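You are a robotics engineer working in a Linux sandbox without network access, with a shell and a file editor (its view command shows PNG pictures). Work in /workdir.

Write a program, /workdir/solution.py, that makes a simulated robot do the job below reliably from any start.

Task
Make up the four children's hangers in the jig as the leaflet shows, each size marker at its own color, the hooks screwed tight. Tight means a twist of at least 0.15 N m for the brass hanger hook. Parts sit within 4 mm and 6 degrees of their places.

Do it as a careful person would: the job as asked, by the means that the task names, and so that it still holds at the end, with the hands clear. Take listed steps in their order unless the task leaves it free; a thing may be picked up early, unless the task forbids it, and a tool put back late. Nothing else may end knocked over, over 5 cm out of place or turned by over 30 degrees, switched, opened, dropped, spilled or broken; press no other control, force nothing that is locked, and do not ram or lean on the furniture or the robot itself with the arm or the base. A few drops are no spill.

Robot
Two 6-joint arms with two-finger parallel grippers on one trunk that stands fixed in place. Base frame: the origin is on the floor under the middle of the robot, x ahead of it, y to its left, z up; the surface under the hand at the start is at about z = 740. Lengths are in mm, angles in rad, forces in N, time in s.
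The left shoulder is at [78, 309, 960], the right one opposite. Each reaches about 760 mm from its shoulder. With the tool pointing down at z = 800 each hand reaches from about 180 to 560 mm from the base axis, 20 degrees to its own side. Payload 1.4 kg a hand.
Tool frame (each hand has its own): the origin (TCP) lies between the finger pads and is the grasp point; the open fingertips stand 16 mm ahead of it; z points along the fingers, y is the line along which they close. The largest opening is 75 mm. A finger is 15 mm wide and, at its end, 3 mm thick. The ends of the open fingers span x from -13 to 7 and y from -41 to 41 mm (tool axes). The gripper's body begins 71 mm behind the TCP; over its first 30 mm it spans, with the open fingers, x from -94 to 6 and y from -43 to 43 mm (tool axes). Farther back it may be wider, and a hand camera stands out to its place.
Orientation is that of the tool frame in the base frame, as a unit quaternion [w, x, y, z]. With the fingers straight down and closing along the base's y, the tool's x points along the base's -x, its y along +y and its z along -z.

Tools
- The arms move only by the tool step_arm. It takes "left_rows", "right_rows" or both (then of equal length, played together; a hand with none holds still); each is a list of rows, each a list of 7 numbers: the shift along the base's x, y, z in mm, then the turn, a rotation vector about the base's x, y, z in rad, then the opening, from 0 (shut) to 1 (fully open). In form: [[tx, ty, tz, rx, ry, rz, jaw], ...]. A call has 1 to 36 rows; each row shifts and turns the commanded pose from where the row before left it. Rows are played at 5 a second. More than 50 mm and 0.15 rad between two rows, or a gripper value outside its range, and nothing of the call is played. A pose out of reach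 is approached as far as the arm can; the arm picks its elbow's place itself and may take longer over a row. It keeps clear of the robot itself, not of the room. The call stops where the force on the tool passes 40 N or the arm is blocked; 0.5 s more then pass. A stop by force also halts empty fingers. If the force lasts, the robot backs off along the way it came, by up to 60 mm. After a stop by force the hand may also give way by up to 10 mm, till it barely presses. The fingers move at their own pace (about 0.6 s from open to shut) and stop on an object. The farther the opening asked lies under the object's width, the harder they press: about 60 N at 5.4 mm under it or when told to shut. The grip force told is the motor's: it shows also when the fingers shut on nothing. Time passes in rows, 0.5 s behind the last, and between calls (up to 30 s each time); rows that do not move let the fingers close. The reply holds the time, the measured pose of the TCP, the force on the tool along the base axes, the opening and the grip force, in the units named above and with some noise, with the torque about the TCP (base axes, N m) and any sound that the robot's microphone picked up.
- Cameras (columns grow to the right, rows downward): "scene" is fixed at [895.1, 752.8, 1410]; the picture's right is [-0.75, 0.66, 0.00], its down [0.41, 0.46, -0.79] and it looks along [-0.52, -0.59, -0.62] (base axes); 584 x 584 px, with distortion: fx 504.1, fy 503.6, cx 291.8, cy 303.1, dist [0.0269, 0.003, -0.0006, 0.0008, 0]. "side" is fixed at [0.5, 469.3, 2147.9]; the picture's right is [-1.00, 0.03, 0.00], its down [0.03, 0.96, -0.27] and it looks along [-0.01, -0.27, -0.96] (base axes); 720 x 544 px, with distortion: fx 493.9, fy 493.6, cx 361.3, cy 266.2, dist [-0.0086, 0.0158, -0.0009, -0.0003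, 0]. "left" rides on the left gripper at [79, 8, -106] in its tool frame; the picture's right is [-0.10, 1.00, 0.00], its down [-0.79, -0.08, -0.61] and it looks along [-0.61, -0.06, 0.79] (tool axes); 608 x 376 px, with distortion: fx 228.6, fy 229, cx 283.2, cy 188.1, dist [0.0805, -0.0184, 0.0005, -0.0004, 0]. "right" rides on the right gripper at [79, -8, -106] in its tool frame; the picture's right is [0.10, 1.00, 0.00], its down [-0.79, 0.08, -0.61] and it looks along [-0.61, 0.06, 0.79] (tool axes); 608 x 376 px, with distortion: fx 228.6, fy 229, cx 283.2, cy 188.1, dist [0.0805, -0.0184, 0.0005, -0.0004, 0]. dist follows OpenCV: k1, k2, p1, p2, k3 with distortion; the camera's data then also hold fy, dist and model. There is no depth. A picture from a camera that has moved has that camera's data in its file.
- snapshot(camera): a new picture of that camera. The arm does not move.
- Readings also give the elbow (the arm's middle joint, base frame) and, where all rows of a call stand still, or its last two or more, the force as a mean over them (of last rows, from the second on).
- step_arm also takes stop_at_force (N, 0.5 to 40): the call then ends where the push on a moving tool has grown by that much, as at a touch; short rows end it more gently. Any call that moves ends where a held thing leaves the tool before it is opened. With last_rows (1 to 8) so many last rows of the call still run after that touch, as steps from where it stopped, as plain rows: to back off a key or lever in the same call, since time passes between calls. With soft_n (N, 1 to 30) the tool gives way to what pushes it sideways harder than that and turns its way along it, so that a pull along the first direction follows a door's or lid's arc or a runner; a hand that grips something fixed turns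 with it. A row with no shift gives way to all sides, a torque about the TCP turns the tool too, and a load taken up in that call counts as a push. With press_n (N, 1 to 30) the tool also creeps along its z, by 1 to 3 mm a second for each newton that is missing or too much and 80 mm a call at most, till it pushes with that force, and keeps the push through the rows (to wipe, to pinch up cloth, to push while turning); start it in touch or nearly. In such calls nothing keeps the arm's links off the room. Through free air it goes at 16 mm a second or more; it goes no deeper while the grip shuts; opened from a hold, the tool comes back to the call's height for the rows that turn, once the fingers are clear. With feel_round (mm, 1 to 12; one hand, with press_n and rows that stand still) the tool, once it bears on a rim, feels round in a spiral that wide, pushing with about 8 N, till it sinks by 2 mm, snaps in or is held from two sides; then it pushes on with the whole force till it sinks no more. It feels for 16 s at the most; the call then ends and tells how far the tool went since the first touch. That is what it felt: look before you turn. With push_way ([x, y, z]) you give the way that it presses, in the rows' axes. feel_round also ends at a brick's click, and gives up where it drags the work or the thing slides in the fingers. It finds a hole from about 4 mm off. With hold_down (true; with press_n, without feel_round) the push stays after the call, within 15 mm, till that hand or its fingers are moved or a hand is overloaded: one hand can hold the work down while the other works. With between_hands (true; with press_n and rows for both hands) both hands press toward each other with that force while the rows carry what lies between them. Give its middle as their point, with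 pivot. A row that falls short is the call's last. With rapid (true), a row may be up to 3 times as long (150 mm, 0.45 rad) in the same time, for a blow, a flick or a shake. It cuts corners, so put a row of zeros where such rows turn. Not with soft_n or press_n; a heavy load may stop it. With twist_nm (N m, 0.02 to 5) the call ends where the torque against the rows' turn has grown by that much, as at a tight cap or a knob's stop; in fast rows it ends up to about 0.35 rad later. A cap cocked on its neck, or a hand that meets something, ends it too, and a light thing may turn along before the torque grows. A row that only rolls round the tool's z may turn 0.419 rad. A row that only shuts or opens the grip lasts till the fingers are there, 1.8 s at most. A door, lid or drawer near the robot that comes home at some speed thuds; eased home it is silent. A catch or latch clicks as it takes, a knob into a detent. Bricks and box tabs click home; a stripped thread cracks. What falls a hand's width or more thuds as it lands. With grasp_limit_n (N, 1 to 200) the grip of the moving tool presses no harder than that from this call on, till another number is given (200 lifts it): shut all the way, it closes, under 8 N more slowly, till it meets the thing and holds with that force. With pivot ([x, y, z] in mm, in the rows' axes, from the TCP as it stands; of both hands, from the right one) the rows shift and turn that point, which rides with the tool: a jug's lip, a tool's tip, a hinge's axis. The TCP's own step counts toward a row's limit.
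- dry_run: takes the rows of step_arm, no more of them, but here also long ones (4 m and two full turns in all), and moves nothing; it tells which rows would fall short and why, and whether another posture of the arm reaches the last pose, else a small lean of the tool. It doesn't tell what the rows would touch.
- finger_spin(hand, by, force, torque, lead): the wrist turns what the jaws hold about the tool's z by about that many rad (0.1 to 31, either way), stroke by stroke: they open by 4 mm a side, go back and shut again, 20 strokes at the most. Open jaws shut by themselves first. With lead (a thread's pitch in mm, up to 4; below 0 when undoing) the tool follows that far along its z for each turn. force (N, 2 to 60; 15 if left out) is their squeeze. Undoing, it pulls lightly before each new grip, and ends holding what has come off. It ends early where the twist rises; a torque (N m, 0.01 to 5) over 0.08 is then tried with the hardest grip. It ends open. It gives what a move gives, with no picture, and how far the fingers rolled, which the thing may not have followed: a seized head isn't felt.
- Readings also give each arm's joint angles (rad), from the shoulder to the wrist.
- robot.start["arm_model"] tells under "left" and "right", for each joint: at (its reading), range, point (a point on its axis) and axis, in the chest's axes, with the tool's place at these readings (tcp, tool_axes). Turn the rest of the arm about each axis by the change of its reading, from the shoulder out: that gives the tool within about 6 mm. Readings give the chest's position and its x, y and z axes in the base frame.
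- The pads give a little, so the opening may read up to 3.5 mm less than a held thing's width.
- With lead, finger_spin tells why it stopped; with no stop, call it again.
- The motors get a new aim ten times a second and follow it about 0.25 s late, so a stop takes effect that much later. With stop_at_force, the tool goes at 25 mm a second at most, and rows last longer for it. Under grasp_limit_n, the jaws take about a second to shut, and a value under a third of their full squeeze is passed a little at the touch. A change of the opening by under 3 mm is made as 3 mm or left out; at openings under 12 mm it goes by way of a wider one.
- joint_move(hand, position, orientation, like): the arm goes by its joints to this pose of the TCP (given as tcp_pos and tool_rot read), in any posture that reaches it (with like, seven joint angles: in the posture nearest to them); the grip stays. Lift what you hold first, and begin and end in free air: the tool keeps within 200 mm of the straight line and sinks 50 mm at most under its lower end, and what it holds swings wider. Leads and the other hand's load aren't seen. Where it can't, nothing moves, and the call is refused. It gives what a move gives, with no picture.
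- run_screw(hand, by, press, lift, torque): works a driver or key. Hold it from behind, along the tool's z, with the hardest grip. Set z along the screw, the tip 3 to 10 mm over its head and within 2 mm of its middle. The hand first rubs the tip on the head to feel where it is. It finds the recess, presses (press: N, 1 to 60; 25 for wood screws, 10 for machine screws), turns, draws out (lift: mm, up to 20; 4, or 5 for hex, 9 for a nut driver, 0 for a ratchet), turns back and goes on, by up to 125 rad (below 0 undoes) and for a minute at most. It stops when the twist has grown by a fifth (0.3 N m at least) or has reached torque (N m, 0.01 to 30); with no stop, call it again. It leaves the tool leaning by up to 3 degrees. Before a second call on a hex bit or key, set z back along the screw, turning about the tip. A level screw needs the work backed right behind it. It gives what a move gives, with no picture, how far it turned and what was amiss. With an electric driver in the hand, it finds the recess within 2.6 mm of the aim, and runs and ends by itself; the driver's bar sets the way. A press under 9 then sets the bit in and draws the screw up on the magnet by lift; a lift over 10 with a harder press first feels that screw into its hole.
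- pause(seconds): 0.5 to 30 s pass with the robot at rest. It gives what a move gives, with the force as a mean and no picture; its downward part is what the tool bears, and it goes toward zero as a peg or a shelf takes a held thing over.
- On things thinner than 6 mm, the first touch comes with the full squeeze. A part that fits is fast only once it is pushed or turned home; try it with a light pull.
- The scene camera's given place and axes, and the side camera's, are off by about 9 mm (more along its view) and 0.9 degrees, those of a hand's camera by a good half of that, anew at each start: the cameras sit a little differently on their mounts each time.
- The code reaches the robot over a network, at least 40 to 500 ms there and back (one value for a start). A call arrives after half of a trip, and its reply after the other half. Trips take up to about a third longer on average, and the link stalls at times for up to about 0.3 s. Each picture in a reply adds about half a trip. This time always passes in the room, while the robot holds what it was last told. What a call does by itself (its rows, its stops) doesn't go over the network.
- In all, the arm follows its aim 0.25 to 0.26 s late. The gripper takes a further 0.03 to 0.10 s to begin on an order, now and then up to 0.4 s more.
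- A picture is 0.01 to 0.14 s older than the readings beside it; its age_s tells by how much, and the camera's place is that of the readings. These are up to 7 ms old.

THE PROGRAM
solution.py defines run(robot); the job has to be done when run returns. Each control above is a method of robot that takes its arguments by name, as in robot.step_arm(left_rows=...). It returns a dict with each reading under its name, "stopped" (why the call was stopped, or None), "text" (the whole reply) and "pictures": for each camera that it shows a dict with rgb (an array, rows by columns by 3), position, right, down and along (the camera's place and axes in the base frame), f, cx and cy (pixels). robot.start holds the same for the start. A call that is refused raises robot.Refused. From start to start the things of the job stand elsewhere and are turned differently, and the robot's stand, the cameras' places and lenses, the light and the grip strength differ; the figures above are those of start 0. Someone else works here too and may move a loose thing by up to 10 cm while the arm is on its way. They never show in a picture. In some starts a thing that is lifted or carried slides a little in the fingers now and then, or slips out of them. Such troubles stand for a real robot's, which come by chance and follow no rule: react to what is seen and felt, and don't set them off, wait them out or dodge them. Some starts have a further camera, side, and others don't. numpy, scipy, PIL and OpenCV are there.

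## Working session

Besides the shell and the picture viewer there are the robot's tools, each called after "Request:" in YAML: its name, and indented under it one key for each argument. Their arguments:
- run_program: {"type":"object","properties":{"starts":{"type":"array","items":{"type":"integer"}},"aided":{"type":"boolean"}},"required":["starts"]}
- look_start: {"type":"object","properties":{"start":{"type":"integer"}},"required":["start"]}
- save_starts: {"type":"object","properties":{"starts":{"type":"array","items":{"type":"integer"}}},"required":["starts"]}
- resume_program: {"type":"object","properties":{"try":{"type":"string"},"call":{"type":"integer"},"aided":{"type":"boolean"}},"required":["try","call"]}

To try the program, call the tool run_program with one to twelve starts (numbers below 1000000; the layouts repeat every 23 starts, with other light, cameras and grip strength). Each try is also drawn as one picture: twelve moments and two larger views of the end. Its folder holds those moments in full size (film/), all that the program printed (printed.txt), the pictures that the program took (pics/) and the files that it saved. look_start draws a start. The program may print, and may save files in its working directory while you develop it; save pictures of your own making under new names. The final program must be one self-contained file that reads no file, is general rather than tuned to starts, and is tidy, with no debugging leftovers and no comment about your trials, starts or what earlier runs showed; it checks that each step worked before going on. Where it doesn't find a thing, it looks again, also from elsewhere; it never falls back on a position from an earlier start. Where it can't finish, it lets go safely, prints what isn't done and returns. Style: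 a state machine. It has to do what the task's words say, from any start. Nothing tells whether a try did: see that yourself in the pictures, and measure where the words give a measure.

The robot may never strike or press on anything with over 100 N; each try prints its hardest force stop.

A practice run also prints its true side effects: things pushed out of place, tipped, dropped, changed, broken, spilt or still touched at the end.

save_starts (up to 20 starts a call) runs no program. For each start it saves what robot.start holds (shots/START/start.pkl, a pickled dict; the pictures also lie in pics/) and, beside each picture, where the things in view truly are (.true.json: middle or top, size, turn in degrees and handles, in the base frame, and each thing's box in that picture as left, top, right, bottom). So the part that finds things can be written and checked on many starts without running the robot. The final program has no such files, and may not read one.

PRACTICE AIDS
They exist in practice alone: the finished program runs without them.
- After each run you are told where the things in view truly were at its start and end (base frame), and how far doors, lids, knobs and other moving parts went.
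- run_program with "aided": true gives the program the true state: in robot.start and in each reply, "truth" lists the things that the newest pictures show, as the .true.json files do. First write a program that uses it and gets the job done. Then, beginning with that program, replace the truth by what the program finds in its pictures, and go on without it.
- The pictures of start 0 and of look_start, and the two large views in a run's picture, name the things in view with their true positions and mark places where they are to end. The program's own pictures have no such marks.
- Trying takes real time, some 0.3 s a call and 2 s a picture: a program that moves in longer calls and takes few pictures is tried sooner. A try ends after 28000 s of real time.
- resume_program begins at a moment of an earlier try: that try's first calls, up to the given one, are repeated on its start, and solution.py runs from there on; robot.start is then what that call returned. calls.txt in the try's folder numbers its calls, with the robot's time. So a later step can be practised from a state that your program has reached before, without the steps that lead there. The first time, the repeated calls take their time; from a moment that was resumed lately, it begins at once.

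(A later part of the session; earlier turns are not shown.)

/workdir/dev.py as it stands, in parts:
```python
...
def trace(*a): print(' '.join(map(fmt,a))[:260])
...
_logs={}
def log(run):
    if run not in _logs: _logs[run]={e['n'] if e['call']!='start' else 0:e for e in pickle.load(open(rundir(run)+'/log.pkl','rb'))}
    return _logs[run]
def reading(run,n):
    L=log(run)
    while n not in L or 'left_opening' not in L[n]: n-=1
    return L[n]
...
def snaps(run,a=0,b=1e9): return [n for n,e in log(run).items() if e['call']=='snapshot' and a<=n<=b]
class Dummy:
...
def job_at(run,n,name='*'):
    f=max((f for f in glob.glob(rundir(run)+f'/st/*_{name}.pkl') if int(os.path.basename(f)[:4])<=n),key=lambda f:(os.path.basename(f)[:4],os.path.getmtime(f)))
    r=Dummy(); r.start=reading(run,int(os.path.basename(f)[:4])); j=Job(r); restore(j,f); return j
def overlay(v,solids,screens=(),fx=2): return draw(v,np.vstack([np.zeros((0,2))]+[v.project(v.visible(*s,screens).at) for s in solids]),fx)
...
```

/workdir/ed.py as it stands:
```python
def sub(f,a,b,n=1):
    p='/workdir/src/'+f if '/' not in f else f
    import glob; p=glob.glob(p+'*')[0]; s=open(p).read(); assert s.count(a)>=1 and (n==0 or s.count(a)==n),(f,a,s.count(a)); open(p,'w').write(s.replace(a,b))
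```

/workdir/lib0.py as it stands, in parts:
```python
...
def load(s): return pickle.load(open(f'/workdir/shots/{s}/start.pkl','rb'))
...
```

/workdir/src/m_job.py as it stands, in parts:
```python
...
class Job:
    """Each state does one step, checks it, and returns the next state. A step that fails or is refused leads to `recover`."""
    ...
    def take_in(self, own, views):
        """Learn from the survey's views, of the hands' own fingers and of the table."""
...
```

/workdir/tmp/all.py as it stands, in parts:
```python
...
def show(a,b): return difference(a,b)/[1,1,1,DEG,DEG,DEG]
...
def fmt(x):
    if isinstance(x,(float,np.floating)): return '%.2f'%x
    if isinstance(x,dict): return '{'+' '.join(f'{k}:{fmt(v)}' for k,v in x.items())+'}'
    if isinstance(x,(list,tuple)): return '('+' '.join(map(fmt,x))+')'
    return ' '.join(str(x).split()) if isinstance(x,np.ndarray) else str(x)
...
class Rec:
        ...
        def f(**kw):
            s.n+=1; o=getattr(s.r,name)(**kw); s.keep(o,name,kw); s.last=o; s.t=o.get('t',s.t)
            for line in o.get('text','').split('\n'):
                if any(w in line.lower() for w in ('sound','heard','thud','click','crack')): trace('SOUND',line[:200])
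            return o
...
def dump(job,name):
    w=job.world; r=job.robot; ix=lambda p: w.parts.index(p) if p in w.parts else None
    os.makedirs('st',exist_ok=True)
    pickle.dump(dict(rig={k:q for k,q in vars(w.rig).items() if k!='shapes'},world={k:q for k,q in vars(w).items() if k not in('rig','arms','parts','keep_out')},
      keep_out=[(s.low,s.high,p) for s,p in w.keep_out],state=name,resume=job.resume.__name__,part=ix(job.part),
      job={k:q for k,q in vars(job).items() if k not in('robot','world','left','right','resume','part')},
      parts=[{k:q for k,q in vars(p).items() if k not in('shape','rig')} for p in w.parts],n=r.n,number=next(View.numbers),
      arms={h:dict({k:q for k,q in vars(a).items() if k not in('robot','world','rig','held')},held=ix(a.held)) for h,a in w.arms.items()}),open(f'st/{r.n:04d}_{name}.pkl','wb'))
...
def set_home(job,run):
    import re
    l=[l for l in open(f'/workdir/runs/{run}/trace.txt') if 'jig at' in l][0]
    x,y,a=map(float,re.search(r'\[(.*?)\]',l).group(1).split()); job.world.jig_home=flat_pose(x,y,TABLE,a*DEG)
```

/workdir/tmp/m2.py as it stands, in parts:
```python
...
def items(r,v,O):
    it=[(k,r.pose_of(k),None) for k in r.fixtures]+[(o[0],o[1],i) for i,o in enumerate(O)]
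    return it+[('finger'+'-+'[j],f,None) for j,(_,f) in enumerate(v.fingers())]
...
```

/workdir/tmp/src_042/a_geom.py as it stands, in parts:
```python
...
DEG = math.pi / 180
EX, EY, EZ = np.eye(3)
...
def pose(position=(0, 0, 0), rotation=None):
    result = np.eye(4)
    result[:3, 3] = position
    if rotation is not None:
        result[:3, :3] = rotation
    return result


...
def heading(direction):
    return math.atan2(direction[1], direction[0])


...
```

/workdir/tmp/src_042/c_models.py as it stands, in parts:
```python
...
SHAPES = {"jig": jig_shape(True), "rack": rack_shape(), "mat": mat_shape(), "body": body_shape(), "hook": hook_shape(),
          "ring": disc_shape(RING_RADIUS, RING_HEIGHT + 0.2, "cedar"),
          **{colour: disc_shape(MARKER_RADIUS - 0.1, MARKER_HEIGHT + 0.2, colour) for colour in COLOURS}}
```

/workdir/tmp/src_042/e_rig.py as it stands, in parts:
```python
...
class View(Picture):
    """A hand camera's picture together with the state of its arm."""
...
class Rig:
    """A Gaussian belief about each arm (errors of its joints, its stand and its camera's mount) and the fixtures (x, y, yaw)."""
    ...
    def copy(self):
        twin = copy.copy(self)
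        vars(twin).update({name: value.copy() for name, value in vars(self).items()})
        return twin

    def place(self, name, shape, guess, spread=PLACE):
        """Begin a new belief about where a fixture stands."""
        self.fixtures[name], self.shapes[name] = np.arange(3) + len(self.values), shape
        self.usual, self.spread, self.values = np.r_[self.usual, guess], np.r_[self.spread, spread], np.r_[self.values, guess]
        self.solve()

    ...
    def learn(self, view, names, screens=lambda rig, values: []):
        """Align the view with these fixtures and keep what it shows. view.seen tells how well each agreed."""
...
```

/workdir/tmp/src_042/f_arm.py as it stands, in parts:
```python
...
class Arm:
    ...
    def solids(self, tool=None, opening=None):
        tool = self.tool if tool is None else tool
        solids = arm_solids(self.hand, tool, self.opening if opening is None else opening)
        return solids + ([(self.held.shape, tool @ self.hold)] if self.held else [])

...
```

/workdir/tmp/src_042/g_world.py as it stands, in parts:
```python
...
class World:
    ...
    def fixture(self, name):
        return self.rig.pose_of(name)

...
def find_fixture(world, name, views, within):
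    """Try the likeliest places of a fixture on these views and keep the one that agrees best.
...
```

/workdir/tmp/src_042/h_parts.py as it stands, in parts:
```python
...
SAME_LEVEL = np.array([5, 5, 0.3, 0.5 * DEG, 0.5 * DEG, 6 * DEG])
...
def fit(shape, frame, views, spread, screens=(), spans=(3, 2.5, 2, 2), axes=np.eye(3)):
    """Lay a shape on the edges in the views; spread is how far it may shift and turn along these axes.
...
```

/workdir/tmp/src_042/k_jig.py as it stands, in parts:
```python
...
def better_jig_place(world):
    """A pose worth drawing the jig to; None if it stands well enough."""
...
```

```bash
cd /workdir && cp tmp/final_042.py solution.py && cut -c1-330 runs/043_start215/trace.txt | head -40; cat runs/042_start215/pics/093_left.json; ls runs/042_start215/pics | grep png | sort -n | head -52 | tr '\n' ' '; python3 - <<'E'
exec(open('/workdir/dev.py').read())
print([(n,log('043_start215')[n]['kw']['camera'][0],round(reading('043_start215',n)[log('043_start215')[n]['kw']['camera']+'_opening'])) for n in snaps('043_start215',0,110)])
E
grep -n "def look" -B1 -A22 src/f_arm.py
```

```text
   0 STATE survey 0 cpu 1
  72   stock body 0.83 [511.6 413. 795. ] [-0.8 -0.2 0.1] 0
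  72   stock body 0.86 [507.8 452.8 795. ] [-2. -0.3 1.3] 0
  72   stock body 0.79 [504.1 492.6 795. ] [-0.9 -0.3 1.4] 0
  72   stock body 0.74 [500.3 532.5 795. ] [-1.4 0. 0.8] 0
  72   found ring 0.90 [365.6 -68. 752.6] 0
  72   found ring 0.90 [ 357.2 -123.1 752.6] 0
  72   found ring 0.87 [ 395.1 -227.3 752.6] 0
  72   found ring 0.83 [334.7 -20.2 752.6] 0
  72   found pink 0.81 [429.9 -99.5 756.1] 0
  72   found yellow 0.80 [413.7 61.6 750.4] 89
  72   found green 0.68 [ 479.7 -241. 750.4] 89
  72   found blue 0.85 [432.8 -57.3 756.1] 0
  72   found hook 0.68 [519.4 -24.8 749.4] 90
  72   found hook 0.66 [ 523.8 -140.5 753.5] 94
  72   found hook 0.65 [626.6 26.8 744. ] 96
  72   found hook 0.53 [480.1 -94.4 753.7] 97
  72 survey (pink yellow green blue) 254.00 ({jig:0.68 rack:0.98} {jig:0.61 rack:0.97} {jig:0.83 rack:0.86 mat:0.81} {jig:0.77 rack:0.89 mat:0.79} {jig:0.68 rack:1.00 mat:0.78} {mat:0.75})
  72 body [511. 413. 795.] 0 0.83 | body [506. 453. 795.] 0 0.86 | body [503. 492. 795.] 0 0.79 | body [499. 532. 795.] 0 0.74 | ring [366. -68. 753.] 0 0.90 | ring [ 357. -123.  753.] 0 0.90 | ring [ 395. -227.  753.] 0 0.87 | ring [335. -20. 753.] 0 0.83 | pink [430. -99. 756.] 0 0.81 | yellow [414.  62. 750.] 89 0.80 | green 
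  72 STATE place_jig 118 cpu 26
  72 jig at [416.7 216.5 10.7] [48.6] to ([376. 232. 3.2] [4.8]) edge 254.00
  75 slide left [-33. 0.5 50. ] {jig:0.78} [ 0. -0. 0. 0. 0. -0.] [-37.1 22.8 0. 0. 0. -7.5]
  82   drag 1 [-7.1 5.2 -0.1 1.8 1.6 -0.7] [0. 0. 2. 0. 0. 0.] [ 7.4 -2.3 -2.4] [0.1 0.9 0.2] 24.10
  83   drag 2 [-11.1 8.2 0.1 2.4 2. -0.5] [-3.2 2.3 2. 0.8 0.7 -0.3] [ 7.2 -2.9 -3.8] [0. 0.7 0.3] 24.10
  84   drag 3 [-10.8 7.9 0.4 2.3 2.2 -0.2] [-8.2 6. 2. 1.9 1.6 -0.5] [ 8.1 -3.4 -1.2] [-0.1 0.5 0.3] 24.30
  85   drag 4 [-11.1 6.6 0.9 2. 2.3 0.1] [-13.1 9.6 2.2 2.9 2.6 -0.6] [ 7.1 -5. -1.4] [-0.2 0.4 0.4] 24.50
  86   drag 5 [-5.5 3.5 0.3 1.2 1.5 0.7] [-18.1 12.6 2.6 3.8 3.6 -0.6] [ 7.6 -4.9 -2. ] [0. 0.5 0.2] 24.10
  87   drag 6 [-5.2 3.4 0.7 0.9 1.1 0.4] [-20.5 14.1 2.7 4.3 4.3 -0.3] [ 4.9 -3.4 1.5] [-0.2 0.4 0.2] 24.10
  88   drag 7 [-4.7 2.6 0.6 0.7 1. 0.4] [-22.9 15.6 3. 4.7 4.8 -0.1] [ 8.9 -6.2 2.1] [-0. 0.7 0.1] 24.10
  91 STATE place_jig 175 cpu 27
  97 seen jig ({jig:0.60 mat:0.84} {jig:0.80 rack:0.96 mat:0.69} {jig:0.79 rack:1.00 mat:0.88}) [-0.7 -0.9 0. 0. 0. -0.2]
  97 jig at [383.2 224.4 2.4] [8.3] to None edge 254.00
  97 STATE choose 186 cpu 28
  97 == body 0 1
  97 STATE examine 186 cpu 28
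 101   stock body 0.97 [511. 412.8 795. ] [0.3 0.3 0. ] 0
 101   stock body 0.89 [506. 452.5 795. ] [-0.2 0.1 1.3] 1
 101   stock body 0.74 [503.4 492.3 795. ] [-0.5 -0. 1.9] 0
 101 STATE fetch 197 cpu 28
 101 pick left body [511.3 413.1 795. ] 0 0.00 [ 0. 0. -1.] 28.00
{"position": [367.5, 286.5, 940.3], "right": [0.9826, 0.1846, -0.0205], "down": [0.1559, -0.76, 0.6309], "along": [0.1009, -0.6231, -0.7756], "f": 228.6, "cx": 283.2, "cy": 188.1, "fy": 229.0, "dist": [0.0805, -0.0184, 0.0005, -0.0004, 0], "model": "radial", "age_s": 0.032}000_left.png 000_right.png 000_scene.png 000_side.png 001_left.png 003_left.png 006_left.png 007_left.png 009_left.png 010_left.png 013_left.png 014_left.png 017_left.png 018_left.png 020_left.png 021_left.png 024_left.png 025_left.png 027_left.png 028_left.png 031_left.png 032_left.png 034_left.png 035_left.png 038_left.png 039_left.png 043_left.png 045_right.png 048_right.png 051_right.png 052_right.png 054_right.png 055_right.png 058_right.png 059_right.png 062_right.png 063_right.png 065_right.png 066_right.png 069_right.png 070_right.png 073_right.png 074_right.png 077_right.png 078_right.png 080_right.png 081_right.png 084_right.png 085_right.png 087_right.png 093_left.png 114_left.png [(1, 'l', 75), (3, 'l', 75), (5, 'l', 0), (6, 'l', 0), (8, 'l', 0), (9, 'l', 0), (11, 'l', 0), (12, 'l', 0), (14, 'l', 0), (15, 'l', 0), (17, 'l', 0), (18, 'l', 0), (20, 'l', 0), (21, 'l', 0), (23, 'l', 0), (24, 'l', 0), (26, 'l', 0), (27, 'l', 0), (29, 'l', 0), (30, 'l', 0), (32, 'l', 0), (33, 'l', 0), (35, 'l', 0), (37, 'r', 75), (39, 'r', 75), (41, 'r', 0), (42, 'r', 0), (44, 'r', 0), (45, 'r', 0), (47, 'r', 0), (48, 'r', 0), (50, 'r', 0), (51, 'r', 0), (53, 'r', 0), (54, 'r', 0), (56, 'r', 0), (57, 'r', 0), (59, 'r', 0), (60, 'r', 0), (62, 'r',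 0), (63, 'r', 0), (65, 'r', 0), (66, 'r', 0), (68, 'r', 0), (69, 'r', 0), (71, 'r', 0), (75, 'l', 42), (93, 'l', 42), (95, 'l', 42), (97, 'l', 42), (99, 'l', 42), (101, 'l', 42), (104, 'l', 28)]
146-
147:    def look(self):
148-        data = self.robot.snapshot(camera=self.hand)["pictures"][self.hand]
149-        return View(data, self.hand, self.opening, self.held and (self.held.shape, self.hold))
150-
151-    def observe(self):
152-        """A picture that is aligned with the fixtures."""
153-        view = self.look()
154-        self.world.learn(view)
155-        return view
156-
157-    def clearance(self, tool, obstacles, opening=None, enough=15.0):
158-        solids = self.solids(tool, opening)
159-        return gap(solids, obstacles, min(enough, self.world.headroom(solids)))
160-
161-    def sweep(self, a, b):
162-        """Joint angles on the way from one posture to another."""
163-        count = max(1, math.ceil(np.abs(b - a).max() / 0.07))
164-        return [a + (b - a) * (k + 1) / count for k in range(count)]
165-
166-    def raised(self, tool, height):
167-        """A posture above this pose, drawn in toward the arm's base as far as reach demands."""
168-        inward = unit((arm_base(self.hand) - tool[:3, 3]) * (1, 1, 0))
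169-        for back in range(0, 260, 10):
```

```bash
cd /workdir && cat > tmp/r215.py <<'E'
exec(open('/workdir/dev.py').read())
d='runs/042_start215/pics/'
fs=[f for f in sorted(glob.glob(d+'*t.png'),key=lambda f:int(os.path.basename(f).split('_')[0])) if '000_' not in f]
def V(f,op):
    if isinstance(f,int): f=glob.glob(d+'%03d_*t.png'%f)[0]
    c=json.load(open(f[:-3]+'json')); c['rgb']=cv2.imread(f)[:,:,::-1].copy(); return View(c,'left' if 'left' in f else 'right',op)
ns=snaps('043_start215',0,72); F=dict(zip(ns,fs))
r=Dummy(); r.start=reading('043_start215',0); j=Job(r); w=j.world
all_={n:V(F[n],reading('043_start215',n)[('left' if 'left' in F[n] else 'right')+'_opening']) for n in ns}
own=[all_[n] for n in (1,3,37,39)]
views={'left':[all_[n] for n in range(5,36,3)],'right':[all_[n] for n in range(41,72,3)]}
j.take_in(own,views)
J=lambda: w.rig.values[w.rig.fixtures['jig']]/(1,1,DEG)
print(J()); print([fmt(v.seen) for v in views['left']])
print(better_jig_place(w))
v=V(93,42); w.learn(v); print(fmt(v.seen),J())
pickle.dump({k:q for k,q in vars(w.rig).items() if k!='shapes'},open('tmp/rig215.pkl','wb'))
w.rig.place('jig',SHAPES['jig'],(384,225,2.6*DEG),Rig.PLACE/2)
out=[]
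for n in (114,117,119,122,129,131,133,136,141,144,146,149):
    v=V(n,42); w.learn(v); print(n,fmt(v.seen),J()); out.append(overlay(v,w.solids()[:3],fx=1)[::-1,::-1])
cv2.imwrite('tmp/m.png',np.vstack([np.hstack(out[i:i+3]) for i in range(0,6,3)]))
E
python3 -c "exec(open('tmp/r215.py').read())"
```

```text
  stock body 0.83 [511.3 412.9 795. ] [-0.9 -0.2 0.1] 0
  stock body 0.85 [507.6 452.8 795. ] [-1.8 -0.3 1.2] 0
  stock body 0.80 [503.8 492.6 795. ] [-0.9 -0.3 1.4] 0
  stock body 0.73 [500.1 532.4 795. ] [-1.5 -0. 0.7] 0
  found ring 0.90 [ 357.1 -123.1 752.6] 0
  found ring 0.89 [365.4 -67.9 752.6] 0
  found ring 0.89 [ 395. -227.3 752.6] 0
  found ring 0.85 [334.6 -20.2 752.6] 0
  found pink 0.83 [429.8 -99.4 756.1] 0
  found yellow 0.79 [413.5 61.6 750.4] 89
  found green 0.68 [ 479.7 -241. 750.4] 88
  found blue 0.85 [432.6 -57.3 756.1] 0
  found hook 0.66 [519.3 -24.9 749.5] 90
  found hook 0.65 [ 523.6 -140.4 753.5] 94
  found hook 0.58 [626.6 26.7 743.7] 94
  found hook 0.56 [479.8 -94.3 753.3] 96
survey (pink yellow green blue) 254.00 ({jig:0.68 rack:0.98} {jig:0.63 rack:0.96} {jig:0.83 rack:0.84 mat:0.81} {jig:0.76 rack:0.84 mat:0.79} {jig:0.68 rack:1.00 mat:0.77} {mat:0.76})
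body [510. 413. 795.] 0 0.83 | body [506. 452. 795.] 0 0.85 | body [503. 492. 795.] 0 0.80 | body [499. 532. 795.] 0 0.73 | ring [ 357. -123.  753.] 0 0.90 | ring [365. -68. 753.] 0 0.89 | ring [ 395. -227.  753.] 0 0.89 | ring [335. -20. 753.] 0 0.85 | pink [
[416.5 216.5  10.8]
['{jig:0.68 rack:0.98}', '{jig:0.75 rack:0.94 mat:0.85}', '{jig:0.77 rack:0.97 mat:0.76}', '{rack:0.94}', '{jig:0.63 rack:0.96}', '{jig:0.62 rack:0.78 mat:0.62}', '{jig:0.76 mat:0.77}', '{jig:0.82 mat:0.68}', '{jig:0.83 rack:0.84 mat:0.81}', '{jig:0.76 rack:1.00 mat:1.00}', '{jig:0.76 rack:0.96 mat:0.64}']
jig at [416.5 216.5 10.8] [48.1] to ([376. 232. 3.3] [4.8]) edge 254.00
[[  1.   -0.1   0.  376. ]
 [  0.1   1.    0.  232. ]
 [  0.    0.    1.  740. ]
 [  0.    0.    0.    1. ]]
{jig:0.77} [416.6 216.5  10.7]
114 {jig:0.42 mat:0.90} [397.6 225.    2.8]
117 {jig:0.42 rack:0.96 mat:0.70} [397.7 225.2   2.8]
119 {jig:0.48 rack:1.00 mat:0.90} [397.7 225.    2.7]
122 {jig:0.43} [397.7 224.9   2.7]
129 {jig:0.41 mat:0.85} [397.7 225.    2.7]
131 {jig:0.45 rack:0.95 mat:0.69} [397.7 225.    2.7]
133 {jig:0.47 rack:1.00 mat:0.90} [397.7 224.9   2.7]
136 {jig:0.32} [397.7 224.9   2.7]
141 {jig:0.41 mat:0.83} [397.7 224.9   2.7]
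144 {jig:0.44 rack:0.95 mat:0.69} [397.7 225.    2.7]
146 {jig:0.46 rack:1.00 mat:0.91} [397.7 224.9   2.7]
149 {jig:0.29} [397.7 224.9   2.7]
```

```bash
cd /workdir && grep -n "def best_fit" -B3 -A32 src/*.py | cut -d- -f2- | cut -c1-190; grep -n "^def fit\b\|^def fit(" -A28 src/*.py | cut -c1-190; grep -n "SAME_LEVEL =" src/*.py; grep -n "find_again\|find_fixture" src/*.py; grep -h "seen jig" runs/04*/trace.txt runs/039*/trace.txt | cut -c1-170 | head -30; ls runs/*/log.pkl | tail -30 | tr '\n' ' '
```

```text
34-    return frame, agreement(*np.hstack(judged)) if judged else None
35-
36-
src/h_parts.py:37:def best_fit(shape, frame, views, spread, screens, spans):
38-    """The better of a near and a wide search for a shape's edges."""
39-    results = [fit(shape, frame, views, spread, screens, some) for some in (spans, WIDE_SPANS)]
40-    return max(((found, agreed or 0.0) for found, agreed in results), key=lambda result: result[1])
41-
42-
43-class Hunt:
44-    """A search by colour and edges for one kind of part in some views."""
45-
46-    def __init__(self, world, kind, views, but=()):
47-        self.world, self.kind, self.shape, self.screens = world, kind, SHAPES[kind], world.solids(but)
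48-        self.maps = {view: world.likeness(view, kind) for view in views}
49-        self.open = {view: ~view.blind for view in views}
50-        self.random = np.random.default_rng(0)
51-        self.rule_out(STRIP, world.fixture("jig"))
52-        for part in world.standing():
53-            if part not in but and math.dist(HUES[part.kind], HUES[kind]) < 0.45:
54-                self.rule_out(*part.solid)
55-
56-    def rule_out(self, shape, frame):
57-        for view, free in self.open.items():
58-            free &= ~view.cover(shape, inverse(view.camera) @ frame, 1)
59-
60-    def nearest_views(self, point):
61-        """Up to four views that show the point from near by, and from different sides where there is a choice."""
62-        around = point + 12 * np.vstack([np.eye(3), -np.eye(3)])
63-        rest, chosen = [view for view in self.maps if view.locate(around)[1].mean() > 0.6], []
64-        while rest and len(chosen) < 4:
65-            chosen.append(min(rest, key=lambda v: norm(v.eye - point) + sum(max(0, 90 - norm(v.eye - c.eye)) for c in chosen)))
66-            rest.remove(chosen[-1])
67-        return chosen
68-
69-    def merit(self, views, positions, rotations, blur):
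src/h_parts.py:15:def fit(shape, frame, views, spread, screens=(), spans=(3, 2.5, 2, 2), axes=np.eye(3)):
src/h_parts.py-16-    """Lay a shape on the edges in the views; spread is how far it may shift and turn along these axes.
src/h_parts.py-17-
src/h_parts.py-18-    Gives its pose and the share of its edges that agree, which is None where too little of it shows."""
src/h_parts.py-19-    total, spread, judged = np.zeros(7), np.r_[spread, BLUR], []
src/h_parts.py-20-    for span in spans:
src/h_parts.py-21-        centre = apply(frame, shape.middle)
src/h_parts.py-22-        basis, sureness, pull, judged = twists_at(centre, axes), np.diag(spread ** -2.0), -total / spread ** 2, []
src/h_parts.py-23-        for view in views:
src/h_parts.py-24-            marks = view.visible(shape, frame, screens)
src/h_parts.py-25-            if len(marks) >= 8:
src/h_parts.py-26-                errors, slopes, weights = view.match(marks, span)
src/h_parts.py-27-                errors, slopes = errors + total[6], np.c_[twist_slopes(marks, slopes) @ basis, np.ones(len(marks))]
src/h_parts.py-28-                sureness += slopes.T * weights @ slopes / 0.7 ** 2
src/h_parts.py-29-                pull -= slopes.T * weights @ errors / 0.7 ** 2
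src/h_parts.py-30-                judged.append((errors, weights))
src/h_parts.py-31-        step = np.linalg.solve(sureness, pull)
src/h_parts.py-32-        total += step
src/h_parts.py-33-        frame = shifted(turned_about(frame, centre, turn(axes @ step[3:6])), axes @ step[:3])
src/h_parts.py-34-    return frame, agreement(*np.hstack(judged)) if judged else None
src/h_parts.py-35-
src/h_parts.py-36-
src/h_parts.py-37-def best_fit(shape, frame, views, spread, screens, spans):
src/h_parts.py-38-    """The better of a near and a wide search for a shape's edges."""
src/h_parts.py-39-    results = [fit(shape, frame, views, spread, screens, some) for some in (spans, WIDE_SPANS)]
src/h_parts.py-40-    return max(((found, agreed or 0.0) for found, agreed in results), key=lambda result: result[1])
src/h_parts.py-41-
src/h_parts.py-42-
src/h_parts.py-43-class Hunt:
src/h_parts.py:10:SAME_LEVEL = np.array([5, 5, 0.3, 0.5 * DEG, 0.5 * DEG, 6 * DEG])
src/g_world.py:191:def find_fixture(world, name, views, within):
src/j_skills.py:29:def find_again(arm, name):
src/j_skills.py:36:    return find_fixture(arm.world, name, views, (before[1, 3] - 150, before[1, 3] + 150))
src/l_mount.py:79:            find_again(arm, "jig")
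src/m_job.py:77:            if name not in world.rig.fixtures and not any(find_fixture(world, name, group, within) for group in groups):
src/m_job.py:98:        if self.attempts["jig"] and not find_again(self.left, "jig") and not self.tires_of("jig unseen", 2):
src/m_job.py:153:                find_again(self.nearer_arm(world.fixture(home_of(self.kind))[:3, 3]), home_of(self.kind))
src/m_job.py:273:                find_again(arm, "jig")
src/m_job.py:275:                find_again(self.left, "jig")
src/m_job.py:298:        find_again(self.left, "jig")
 108 seen jig ({jig:0.76 rack:1.00 mat:0.74} {jig:0.71 rack:1.00 mat:0.72} {jig:0.78 mat:0.58}) [-0.6 -5.7 0. 0. 0. -0.2]
 320 seen jig ({jig:0.69 rack:0.98 mat:0.73} {jig:0.50 rack:1.00 mat:0.80} {jig:0.72}) [-0. -0. 0. 0. 0. -0.]
 913 seen jig ({jig:0.54 rack:1.00 mat:0.82} {jig:0.54 rack:0.99 mat:0.88} {jig:0.68}) [-0. -0. 0. 0. 0. -0.]
 945 seen jig ({jig:0.54 rack:0.97 mat:0.82} {jig:0.51 rack:1.00 mat:0.90} {jig:0.68}) [-0. -0. 0. 0. 0. -0.]
 973 seen jig ({jig:0.53 rack:0.98 mat:0.81} {jig:0.48 rack:1.00 mat:0.93} {jig:0.67}) [-0. -0. 0. 0. 0. -0.]
1006 seen jig ({jig:0.52 rack:0.99 mat:0.81} {jig:0.52 rack:1.00 mat:0.89} {jig:0.67}) [-0. -0. 0. 0. 0. -0.]
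1030 seen jig ({jig:0.69} {jig:0.56 rack:1.00 mat:0.84} {jig:0.48 rack:1.00 mat:0.90}) [-0. -0. 0. 0. 0. -0.]
1062 seen jig ({jig:0.70} {jig:0.54 rack:1.00 mat:0.83} {jig:0.52 rack:1.00 mat:0.92}) [-0. -0. 0. 0. 0. -0.]
1086 seen jig ({jig:0.68} {jig:0.55 rack:1.00 mat:0.83} {jig:0.49 rack:0.98 mat:0.86}) [-0. -0. 0. 0. 0. -0.]
1110 seen jig ({jig:0.55 rack:1.00 mat:0.84} {jig:0.51 rack:1.00 mat:0.88} {jig:0.67}) [-0. -0. 0. 0. 0. -0.]
1134 seen jig ({jig:0.52 rack:0.99 mat:0.82} {jig:0.48 rack:1.00 mat:0.92} {jig:0.70}) [-0. 0. 0. 0. 0. -0.]
 101 seen jig ({jig:0.82 rack:0.94 mat:0.96} {jig:0.81 rack:0.88 mat:0.64} {jig:0.70 mat:0.91}) [ 0. -0. 0. 0. 0. 0.2]
 637 seen jig ({jig:0.60 rack:0.87 mat:0.89} {jig:0.69 rack:1.00 mat:0.81} {jig:0.55 mat:0.85}) [-0. -0. 0. 0. 0. -0.]
 743 seen jig ({jig:0.65 rack:1.00 mat:0.82} {jig:0.78 mat:0.76} {jig:0.60 rack:0.90 mat:0.96}) [0. 0. 0. 0. 0. 0.]
 767 seen jig ({jig:0.64 rack:1.00 mat:0.80} {jig:0.63 rack:0.85 mat:0.97} {jig:0.70 mat:0.88}) [ 0. -0. 0. 0. 0. 0.]
 792 seen jig ({jig:0.70 rack:1.00 mat:0.79} {jig:0.64 rack:0.86 mat:0.94} {jig:0.70 mat:0.87}) [0. 0. 0. 0. 0. 0.]
 818 seen jig ({jig:0.71 mat:0.71} {jig:0.68 rack:1.00 mat:0.74} {jig:0.62 rack:0.85 mat:0.95}) [0. 0. 0. 0. 0. 0.]
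 868 seen jig ({jig:0.68 rack:1.00 mat:0.75} {jig:0.61 rack:0.85 mat:0.96} {jig:0.54 mat:0.65}) [ 0. -0. 0. 0. 0. 0.]
 984 seen jig ({jig:0.65 rack:1.00 mat:0.83} {jig:0.58 rack:0.89 mat:0.92} {jig:0.58 mat:0.83}) [0. 0. 0. 0. 0. 0.]
1010 seen jig ({jig:0.67 rack:1.00 mat:0.79} {jig:0.63 rack:0.59 mat:0.87} {jig:0.61 mat:0.81}) [0. 0. 0. 0. 0. 0.]
1034 seen jig ({jig:0.65 rack:1.00 mat:0.79} {jig:0.64 rack:0.72 mat:0.89} {jig:0.76 mat:0.89}) [0. 0. 0. 0. 0. 0.]
1061 seen jig ({jig:0.67 rack:1.00 mat:0.83} {jig:0.62 rack:0.88 mat:0.89} {jig:0.56 mat:0.77}) [0. 0. 0. 0. 0. 0.]
1158 seen jig ({jig:0.67 rack:1.00 mat:0.87} {jig:0.61 rack:0.89 mat:0.88} {jig:0.72 mat:0.79}) [ 0. -0. 0. 0. 0. -0.]
1293 seen jig ({jig:0.67 rack:1.00 mat:0.91} {jig:0.61 mat:0.74} {jig:0.57 rack:0.90 mat:0.96}) [-0. -0. 0. 0. 0. -0.]
 106 seen jig ({jig:0.78 rack:0.86 mat:0.77} {jig:0.84} {jig:0.79 rack:1.00 mat:0.81}) [-0.3 -1.3 0. 0. 0. -0.1]
 540 seen jig ({jig:0.68 rack:1.00 mat:0.75} {jig:0.66 rack:0.99 mat:0.86} {jig:0.70}) [-0. -0. 0. 0. 0. -0.]
 564 seen jig ({jig:0.72 rack:0.99 mat:0.73} {jig:0.65 rack:1.00 mat:0.85} {jig:0.72}) [-0. -0. 0. 0. 0. -0.]
 595 seen jig ({jig:0.72 rack:0.96 mat:0.76} {jig:0.61 rack:1.00 mat:0.87} {jig:0.71}) [-0. -0. 0. 0. 0. -0.]
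 629 seen jig ({jig:0.70 rack:1.00 mat:0.75} {jig:0.61 rack:0.99 mat:0.88} {jig:0.70}) [-0. -0. 0. 0. 0. -0.]
 654 seen jig ({jig:0.71 rack:0.96 mat:0.77} {jig:0.60 rack:1.00 mat:0.86} {jig:0.72}) [-0. -0. 0. 0. 0. 0.]
runs/030_start41/log.pkl runs/031_start46/log.pkl runs/031_start48/log.pkl runs/031_start53/log.pkl runs/031_start54/log.pkl runs/031_start57/log.pkl runs/031_start58/log.pkl runs/031_start60/log.pkl runs/031_start61/log.pkl runs/031_start62/log.pkl runs/031_start63/log.pkl runs/031_start64/log.pkl runs/031_start66/log.pkl runs/039_start161/log.pkl runs/039_start162/log.pkl runs/039_start169/log.pkl runs/039_start172/log.pkl runs/039_start179/log.pkl runs/039_start180/log.pkl runs/039_start183/log.pkl runs/039_start192/log.pkl runs/040_start165/log.pkl runs/040_start166/log.pkl runs/040_start170/log.pkl runs/040_start175/log.pkl runs/041_start165/log.pkl runs/041_start166/log.pkl runs/041_start170/log.pkl runs/041_start175/log.pkl runs/043_start215/log.pkl 
```

```bash
cd /workdir && cat > tmp/e1.py <<'E'
from ed import sub
sub('h_p','''class Hunt:
''','''def try_rivals(world, name, views):
    """A fixture's walls look alike, so it may have been laid on the wrong ones: try it shifted, and keep what agrees clearly better."""
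    shape, screens = SHAPES[name], world.solids([name]) + ([] if world.parts else world.screens(world.rig, None))
    shifts = [np.zeros(3)] + [axis * length for axis in (EX, EY) for length in (-24, -16, -8, 8, 16, 24)]
    fits = [fit(shape, world.fixture(name) @ pose(shift), views, SAME_LEVEL, screens, (4, 3, 2)) for shift in shifts]
    frame, agreed = max(fits, key=lambda result: result[1] or 0.0)
    trace("rivals", name, [a or 0.0 for _, a in fits], show(world.fixture(name), frame))
    if (agreed or 0.0) > max(0.45, (fits[0][1] or 0.0) + 0.08):
        world.rig.place(name, shape, (frame[0, 3], frame[1, 3], heading(frame[:3, 0])), Rig.PLACE / 10)
        for view in views:
            world.learn(view)


class Hunt:
''')
sub('j_','''    trace("seen", name, [view.seen for view in views], show(before, arm.world.fixture(name)))
    if views and np.median([view.seen.get(name, 0) for view in views]) > 0.42:
        return True
    return find_fixture(arm.world, name, views, (before[1, 3] - 150, before[1, 3] + 150))
''','''    trace("seen", name, [view.seen for view in views], show(before, arm.world.fixture(name)))
    there = bool(views) and np.median([view.seen.get(name, 0) for view in views]) > 0.42
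    found = there or find_fixture(arm.world, name, views, (before[1, 3] - 150, before[1, 3] + 150))
    try_rivals(arm.world, name, views)
    return found
''')
E
PYTHONPATH=. python3 tmp/e1.py && cat > tmp/r215b.py <<'E'
exec(open('/workdir/dev.py').read())
d='runs/042_start215/pics/'
def V(f,op):
    if isinstance(f,int): f=glob.glob(d+'%03d_*t.png'%f)[0]
    c=json.load(open(f[:-3]+'json')); c['rgb']=cv2.imread(f)[:,:,::-1].copy(); return View(c,'left' if 'left' in f else 'right',op)
j=job_at('043_start215',91); w=j.world
J=lambda: w.rig.values[w.rig.fixtures['jig']]/(1,1,DEG)
w.rig.place('jig',SHAPES['jig'],(397,225,2.6*DEG),Rig.PLACE/10)
vs=[V(n,42) for n in (114,117,119)]
for v in vs: w.learn(v); print(fmt(v.seen),J())
t=time.time(); try_rivals(w,'jig',vs); print(time.time()-t,J(),[fmt(v.seen) for v in vs])
import re
for run in sorted(glob.glob('runs/039*')+glob.glob('runs/041*')+glob.glob('runs/031*')):
    run=os.path.basename(run)
    ns=[int(l.split()[0]) for l in open(f'runs/{run}/trace.txt') if 'seen jig' in l]
    for n in sorted(set(ns[:1]+ns[-1:])):
        try:
            j=job_at(run,n+1); w=j.world
            vs=[view(run,k) for k in snaps(run,0,n)[-3:]]
        except Exception as e: print(run,n,'skip',repr(e)[:50]); continue
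        for v in vs: w.learn(v)
        a=J(); print(run,n,end=' '); try_rivals(w,'jig',vs)
        if abs(J()-a).max()>1: print('   JUMP',J()-a)
    _logs.clear()
E
python3 -c "exec(open('tmp/r215b.py').read())"
```

```text
{jig:0.61 mat:0.90} [395.4 224.7   2.6]
{jig:0.79 rack:0.96 mat:0.69} [395.4 224.7   2.6]
{jig:0.80 rack:1.00 mat:0.58} [395.4 224.7   2.6]
rivals jig (0.77 0.40 0.32 0.37 0.27 0.37 0.31 0.39 0.37 0.45 0.42 0.36 0.36) [ 0.1 -0.1 0. -0.2 -0.1 -0. ]
0.5205070972442627 [395.4 224.7   2.6] ['{jig:0.61 mat:0.90}', '{jig:0.79 rack:0.96 mat:0.69}', '{jig:0.80 rack:1.00 mat:0.58}']
031_start46 107 rivals jig (0.78 0.42 0.35 0.34 0.34 0.42 0.37 0.37 0.36 0.44 0.46 0.36 0.32) [-0. -0. -0.1 -0.1 0.1 0. ]
031_start46 1406 rivals jig (0.65 0.30 0.34 0.36 0.35 0.32 0.31 0.28 0.29 0.33 0.31 0.28 0.24) [-0.1 0. 0. 0. 0.1 0. ]
031_start48 104 rivals jig (0.75 0.35 0.36 0.32 0.32 0.30 0.35 0.34 0.36 0.42 0.42 0.36 0.34) [ 0.1 0. 0.1 -0. -0. -0. ]
031_start48 1475 rivals jig (0.67 0.31 0.38 0.33 0.35 0.32 0.30 0.29 0.27 0.33 0.33 0.29 0.30) [ 0.2 -0.1 -0.2 -0.1 -0. 0. ]
031_start53 100 rivals jig (0.75 0.37 0.36 0.33 0.35 0.37 0.39 0.38 0.34 0.42 0.41 0.34 0.33) [-0.1 0. -0.1 -0.2 0.1 0. ]
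031_start53 1751 rivals jig (0.59 0.27 0.32 0.33 0.34 0.33 0.30 0.29 0.25 0.32 0.29 0.24 0.21) [-0. -0.1 0. -0.1 0.2 0. ]
031_start54 98 rivals jig (0.80 0.39 0.35 0.38 0.29 0.38 0.33 0.40 0.38 0.47 0.44 0.37 0.37) [ 0. 0. 0.1 -0.1 -0. -0. ]
031_start54 1511 rivals jig (0.71 0.32 0.33 0.32 0.33 0.30 0.27 0.32 0.29 0.37 0.37 0.29 0.30) [ 0.1 0. 0. -0. -0.1 0. ]
031_start57 110 rivals jig (0.75 0.39 0.34 0.34 0.33 0.38 0.38 0.36 0.33 0.42 0.40 0.33 0.31) [-0.1 -0.1 0.1 -0.1 0.1 0. ]
031_start57 1614 rivals jig (0.69 0.31 0.34 0.37 0.36 0.36 0.32 0.30 0.27 0.35 0.32 0.29 0.27) [-0.1 -0.1 0.2 -0.1 0.2 0.1]
031_start58 105 rivals jig (0.79 0.35 0.35 0.29 0.31 0.33 0.38 0.42 0.44 0.50 0.48 0.42 0.39) [ 0. -0. 0. -0.2 -0.1 0. ]
031_start58 1521 rivals jig (0.78 0.30 0.34 0.35 0.32 0.35 0.35 0.35 0.35 0.42 0.43 0.35 0.31) [-0.1 -0.1 0.2 -0.3 0.2 0. ]
031_start61 100 rivals jig (0.80 0.40 0.35 0.33 0.30 0.37 0.37 0.38 0.38 0.46 0.47 0.38 0.34) [ 0. -0. 0.1 -0.2 0. -0. ]
031_start61 1355 rivals jig (0.77 0.37 0.35 0.32 0.36 0.36 0.30 0.34 0.32 0.40 0.37 0.32 0.30) [ 0.1 -0. 0.1 -0.1 -0.1 -0. ]
031_start62 110 rivals jig (0.80 0.34 0.38 0.30 0.34 0.34 0.36 0.39 0.41 0.47 0.46 0.41 0.40) [ 0. -0. 0. -0. -0. 0.]
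031_start62 1528 rivals jig (0.77 0.37 0.38 0.34 0.35 0.33 0.33 0.37 0.35 0.44 0.43 0.35 0.34) [ 0.1 -0. 0.1 -0.1 -0.1 -0. ]
031_start63 98 rivals jig (0.72 0.33 0.32 0.27 0.31 0.32 0.36 0.36 0.36 0.42 0.41 0.33 0.29) [-0.1 -0.1 0. -0.3 0.1 0. ]
031_start63 1836 rivals jig (0.57 0.25 0.27 0.30 0.28 0.28 0.29 0.23 0.24 0.27 0.24 0.21 0.20) [-0.2 -0. 0.3 -0. 0.5 0. ]
031_start64 341 rivals jig (0.73 0.27 0.28 0.28 0.27 0.31 0.29 0.34 0.35 0.42 0.41 0.37 0.36) [ 0.1 0.1 0.1 -0.1 -0. -0. ]
031_start66 102 rivals jig (0.76 0.37 0.34 0.31 0.34 0.37 0.38 0.34 0.35 0.43 0.44 0.35 0.32) [-0.1 -0.1 -0.1 -0.3 0.1 0. ]
031_start66 1482 rivals jig (0.67 0.31 0.33 0.37 0.37 0.36 0.34 0.28 0.26 0.32 0.29 0.25 0.26) [-0.1 -0.1 -0.2 -0.2 0.1 0. ]
039_start161 107 rivals jig (0.77 0.42 0.34 0.32 0.33 0.39 0.36 0.34 0.35 0.42 0.45 0.35 0.32) [-0. 0. -0.1 0. 0.1 0. ]
039_start161 1471 rivals jig (0.66 0.32 0.32 0.34 0.34 0.32 0.28 0.24 0.25 0.31 0.28 0.27 0.23) [-0.1 -0. 0.1 0. 0. 0. ]
039_start162 112 rivals jig (0.78 0.41 0.37 0.34 0.32 0.38 0.36 0.33 0.36 0.42 0.45 0.34 0.31) [-0.1 -0. 0.1 -0.1 0. 0. ]
039_start162 1819 rivals jig (0.77 0.33 0.33 0.31 0.32 0.33 0.28 0.31 0.31 0.38 0.40 0.34 0.28) [ 0.1 -0. 0.1 -0. -0.2 -0. ]
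039_start169 103 rivals jig (0.76 0.40 0.36 0.37 0.31 0.35 0.35 0.38 0.37 0.45 0.41 0.37 0.38) [-0. 0. 0.1 0. -0.1 -0. ]
039_start169 1850 rivals jig (0.65 0.31 0.31 0.32 0.34 0.31 0.29 0.31 0.28 0.35 0.34 0.29 0.31) [ 0.1 0. 0.1 -0. -0.2 0. ]
039_start172 110 rivals jig (0.78 0.40 0.35 0.35 0.34 0.39 0.34 0.37 0.36 0.44 0.44 0.34 0.33) [-0.1 -0.1 0.2 -0.2 0.1 0. ]
039_start172 1571 rivals jig (0.72 0.31 0.36 0.39 0.38 0.38 0.35 0.30 0.27 0.33 0.31 0.28 0.28) [-0.1 -0.1 -0. -0.1 0.1 0. ]
039_start179 311 rivals jig (0.80 0.29 0.31 0.31 0.31 0.35 0.32 0.36 0.38 0.46 0.46 0.41 0.39) [ 0.1 0.1 0.2 -0.2 -0.1 0. ]
039_start180 95 rivals jig (0.76 0.29 0.32 0.25 0.30 0.32 0.36 0.37 0.39 0.44 0.45 0.38 0.38) [ 0.1 -0. 0.2 -0.3 -0. 0. ]
039_start180 1380 rivals jig (0.68 0.25 0.31 0.29 0.29 0.30 0.30 0.34 0.30 0.38 0.37 0.31 0.31) [-0. -0. 0.3 -0.3 0.1 0. ]
039_start183 107 rivals jig (0.81 0.40 0.39 0.34 0.36 0.39 0.39 0.38 0.39 0.47 0.49 0.36 0.32) [-0.1 -0.1 0.1 -0.1 0.1 0. ]
039_start183 1563 rivals jig (0.73 0.29 0.34 0.35 0.35 0.37 0.35 0.33 0.29 0.38 0.36 0.30 0.30) [-0.1 -0.1 0. -0.2 0.1 0. ]
039_start192 97 rivals jig (0.76 0.37 0.32 0.36 0.27 0.35 0.31 0.37 0.38 0.44 0.42 0.36 0.36) [ 0.1 -0. 0. -0.1 -0.1 -0. ]
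039_start192 1486 rivals jig (0.62 0.27 0.29 0.30 0.30 0.28 0.25 0.26 0.24 0.30 0.31 0.26 0.28) [ 0.1 -0. 0. -0.1 -0.1 -0. ]
041_start165 110 rivals jig (0.75 0.31 0.33 0.26 0.27 0.28 0.33 0.35 0.36 0.42 0.42 0.36 0.33) [ 0.1 0.1 0.2 -0. -0.1 0. ]
041_start165 629 rivals jig (0.68 0.27 0.28 0.30 0.31 0.30 0.26 0.23 0.24 0.29 0.31 0.27 0.26) [ 0. -0.1 0.1 -0.2 -0.1 0. ]
041_start166 104 rivals jig (0.84 0.33 0.37 0.31 0.36 0.37 0.39 0.40 0.40 0.47 0.48 0.40 0.40) [ 0. 0. 0.1 -0.1 -0. 0. ]
041_start170 103 rivals jig (0.82 0.34 0.37 0.32 0.31 0.34 0.33 0.41 0.42 0.48 0.48 0.41 0.39) [ 0.1 -0. -0.1 -0.1 0. -0. ]
041_start170 1270 rivals jig (0.71 0.29 0.32 0.33 0.33 0.33 0.30 0.29 0.30 0.36 0.37 0.32 0.32) [-0. 0.2 0. -0.1 -0.1 -0.1]
041_start175 658 rivals jig (0.71 0.35 0.35 0.37 0.38 0.36 0.32 0.32 0.27 0.36 0.35 0.25 0.23) [-0.1 -0. 0.1 -0. -0. -0. ]
041_start175 933 rivals jig (0.73 0.34 0.35 0.37 0.37 0.33 0.33 0.34 0.29 0.37 0.36 0.26 0.25) [-0. -0.1 0.2 -0. 0. -0. ]
```

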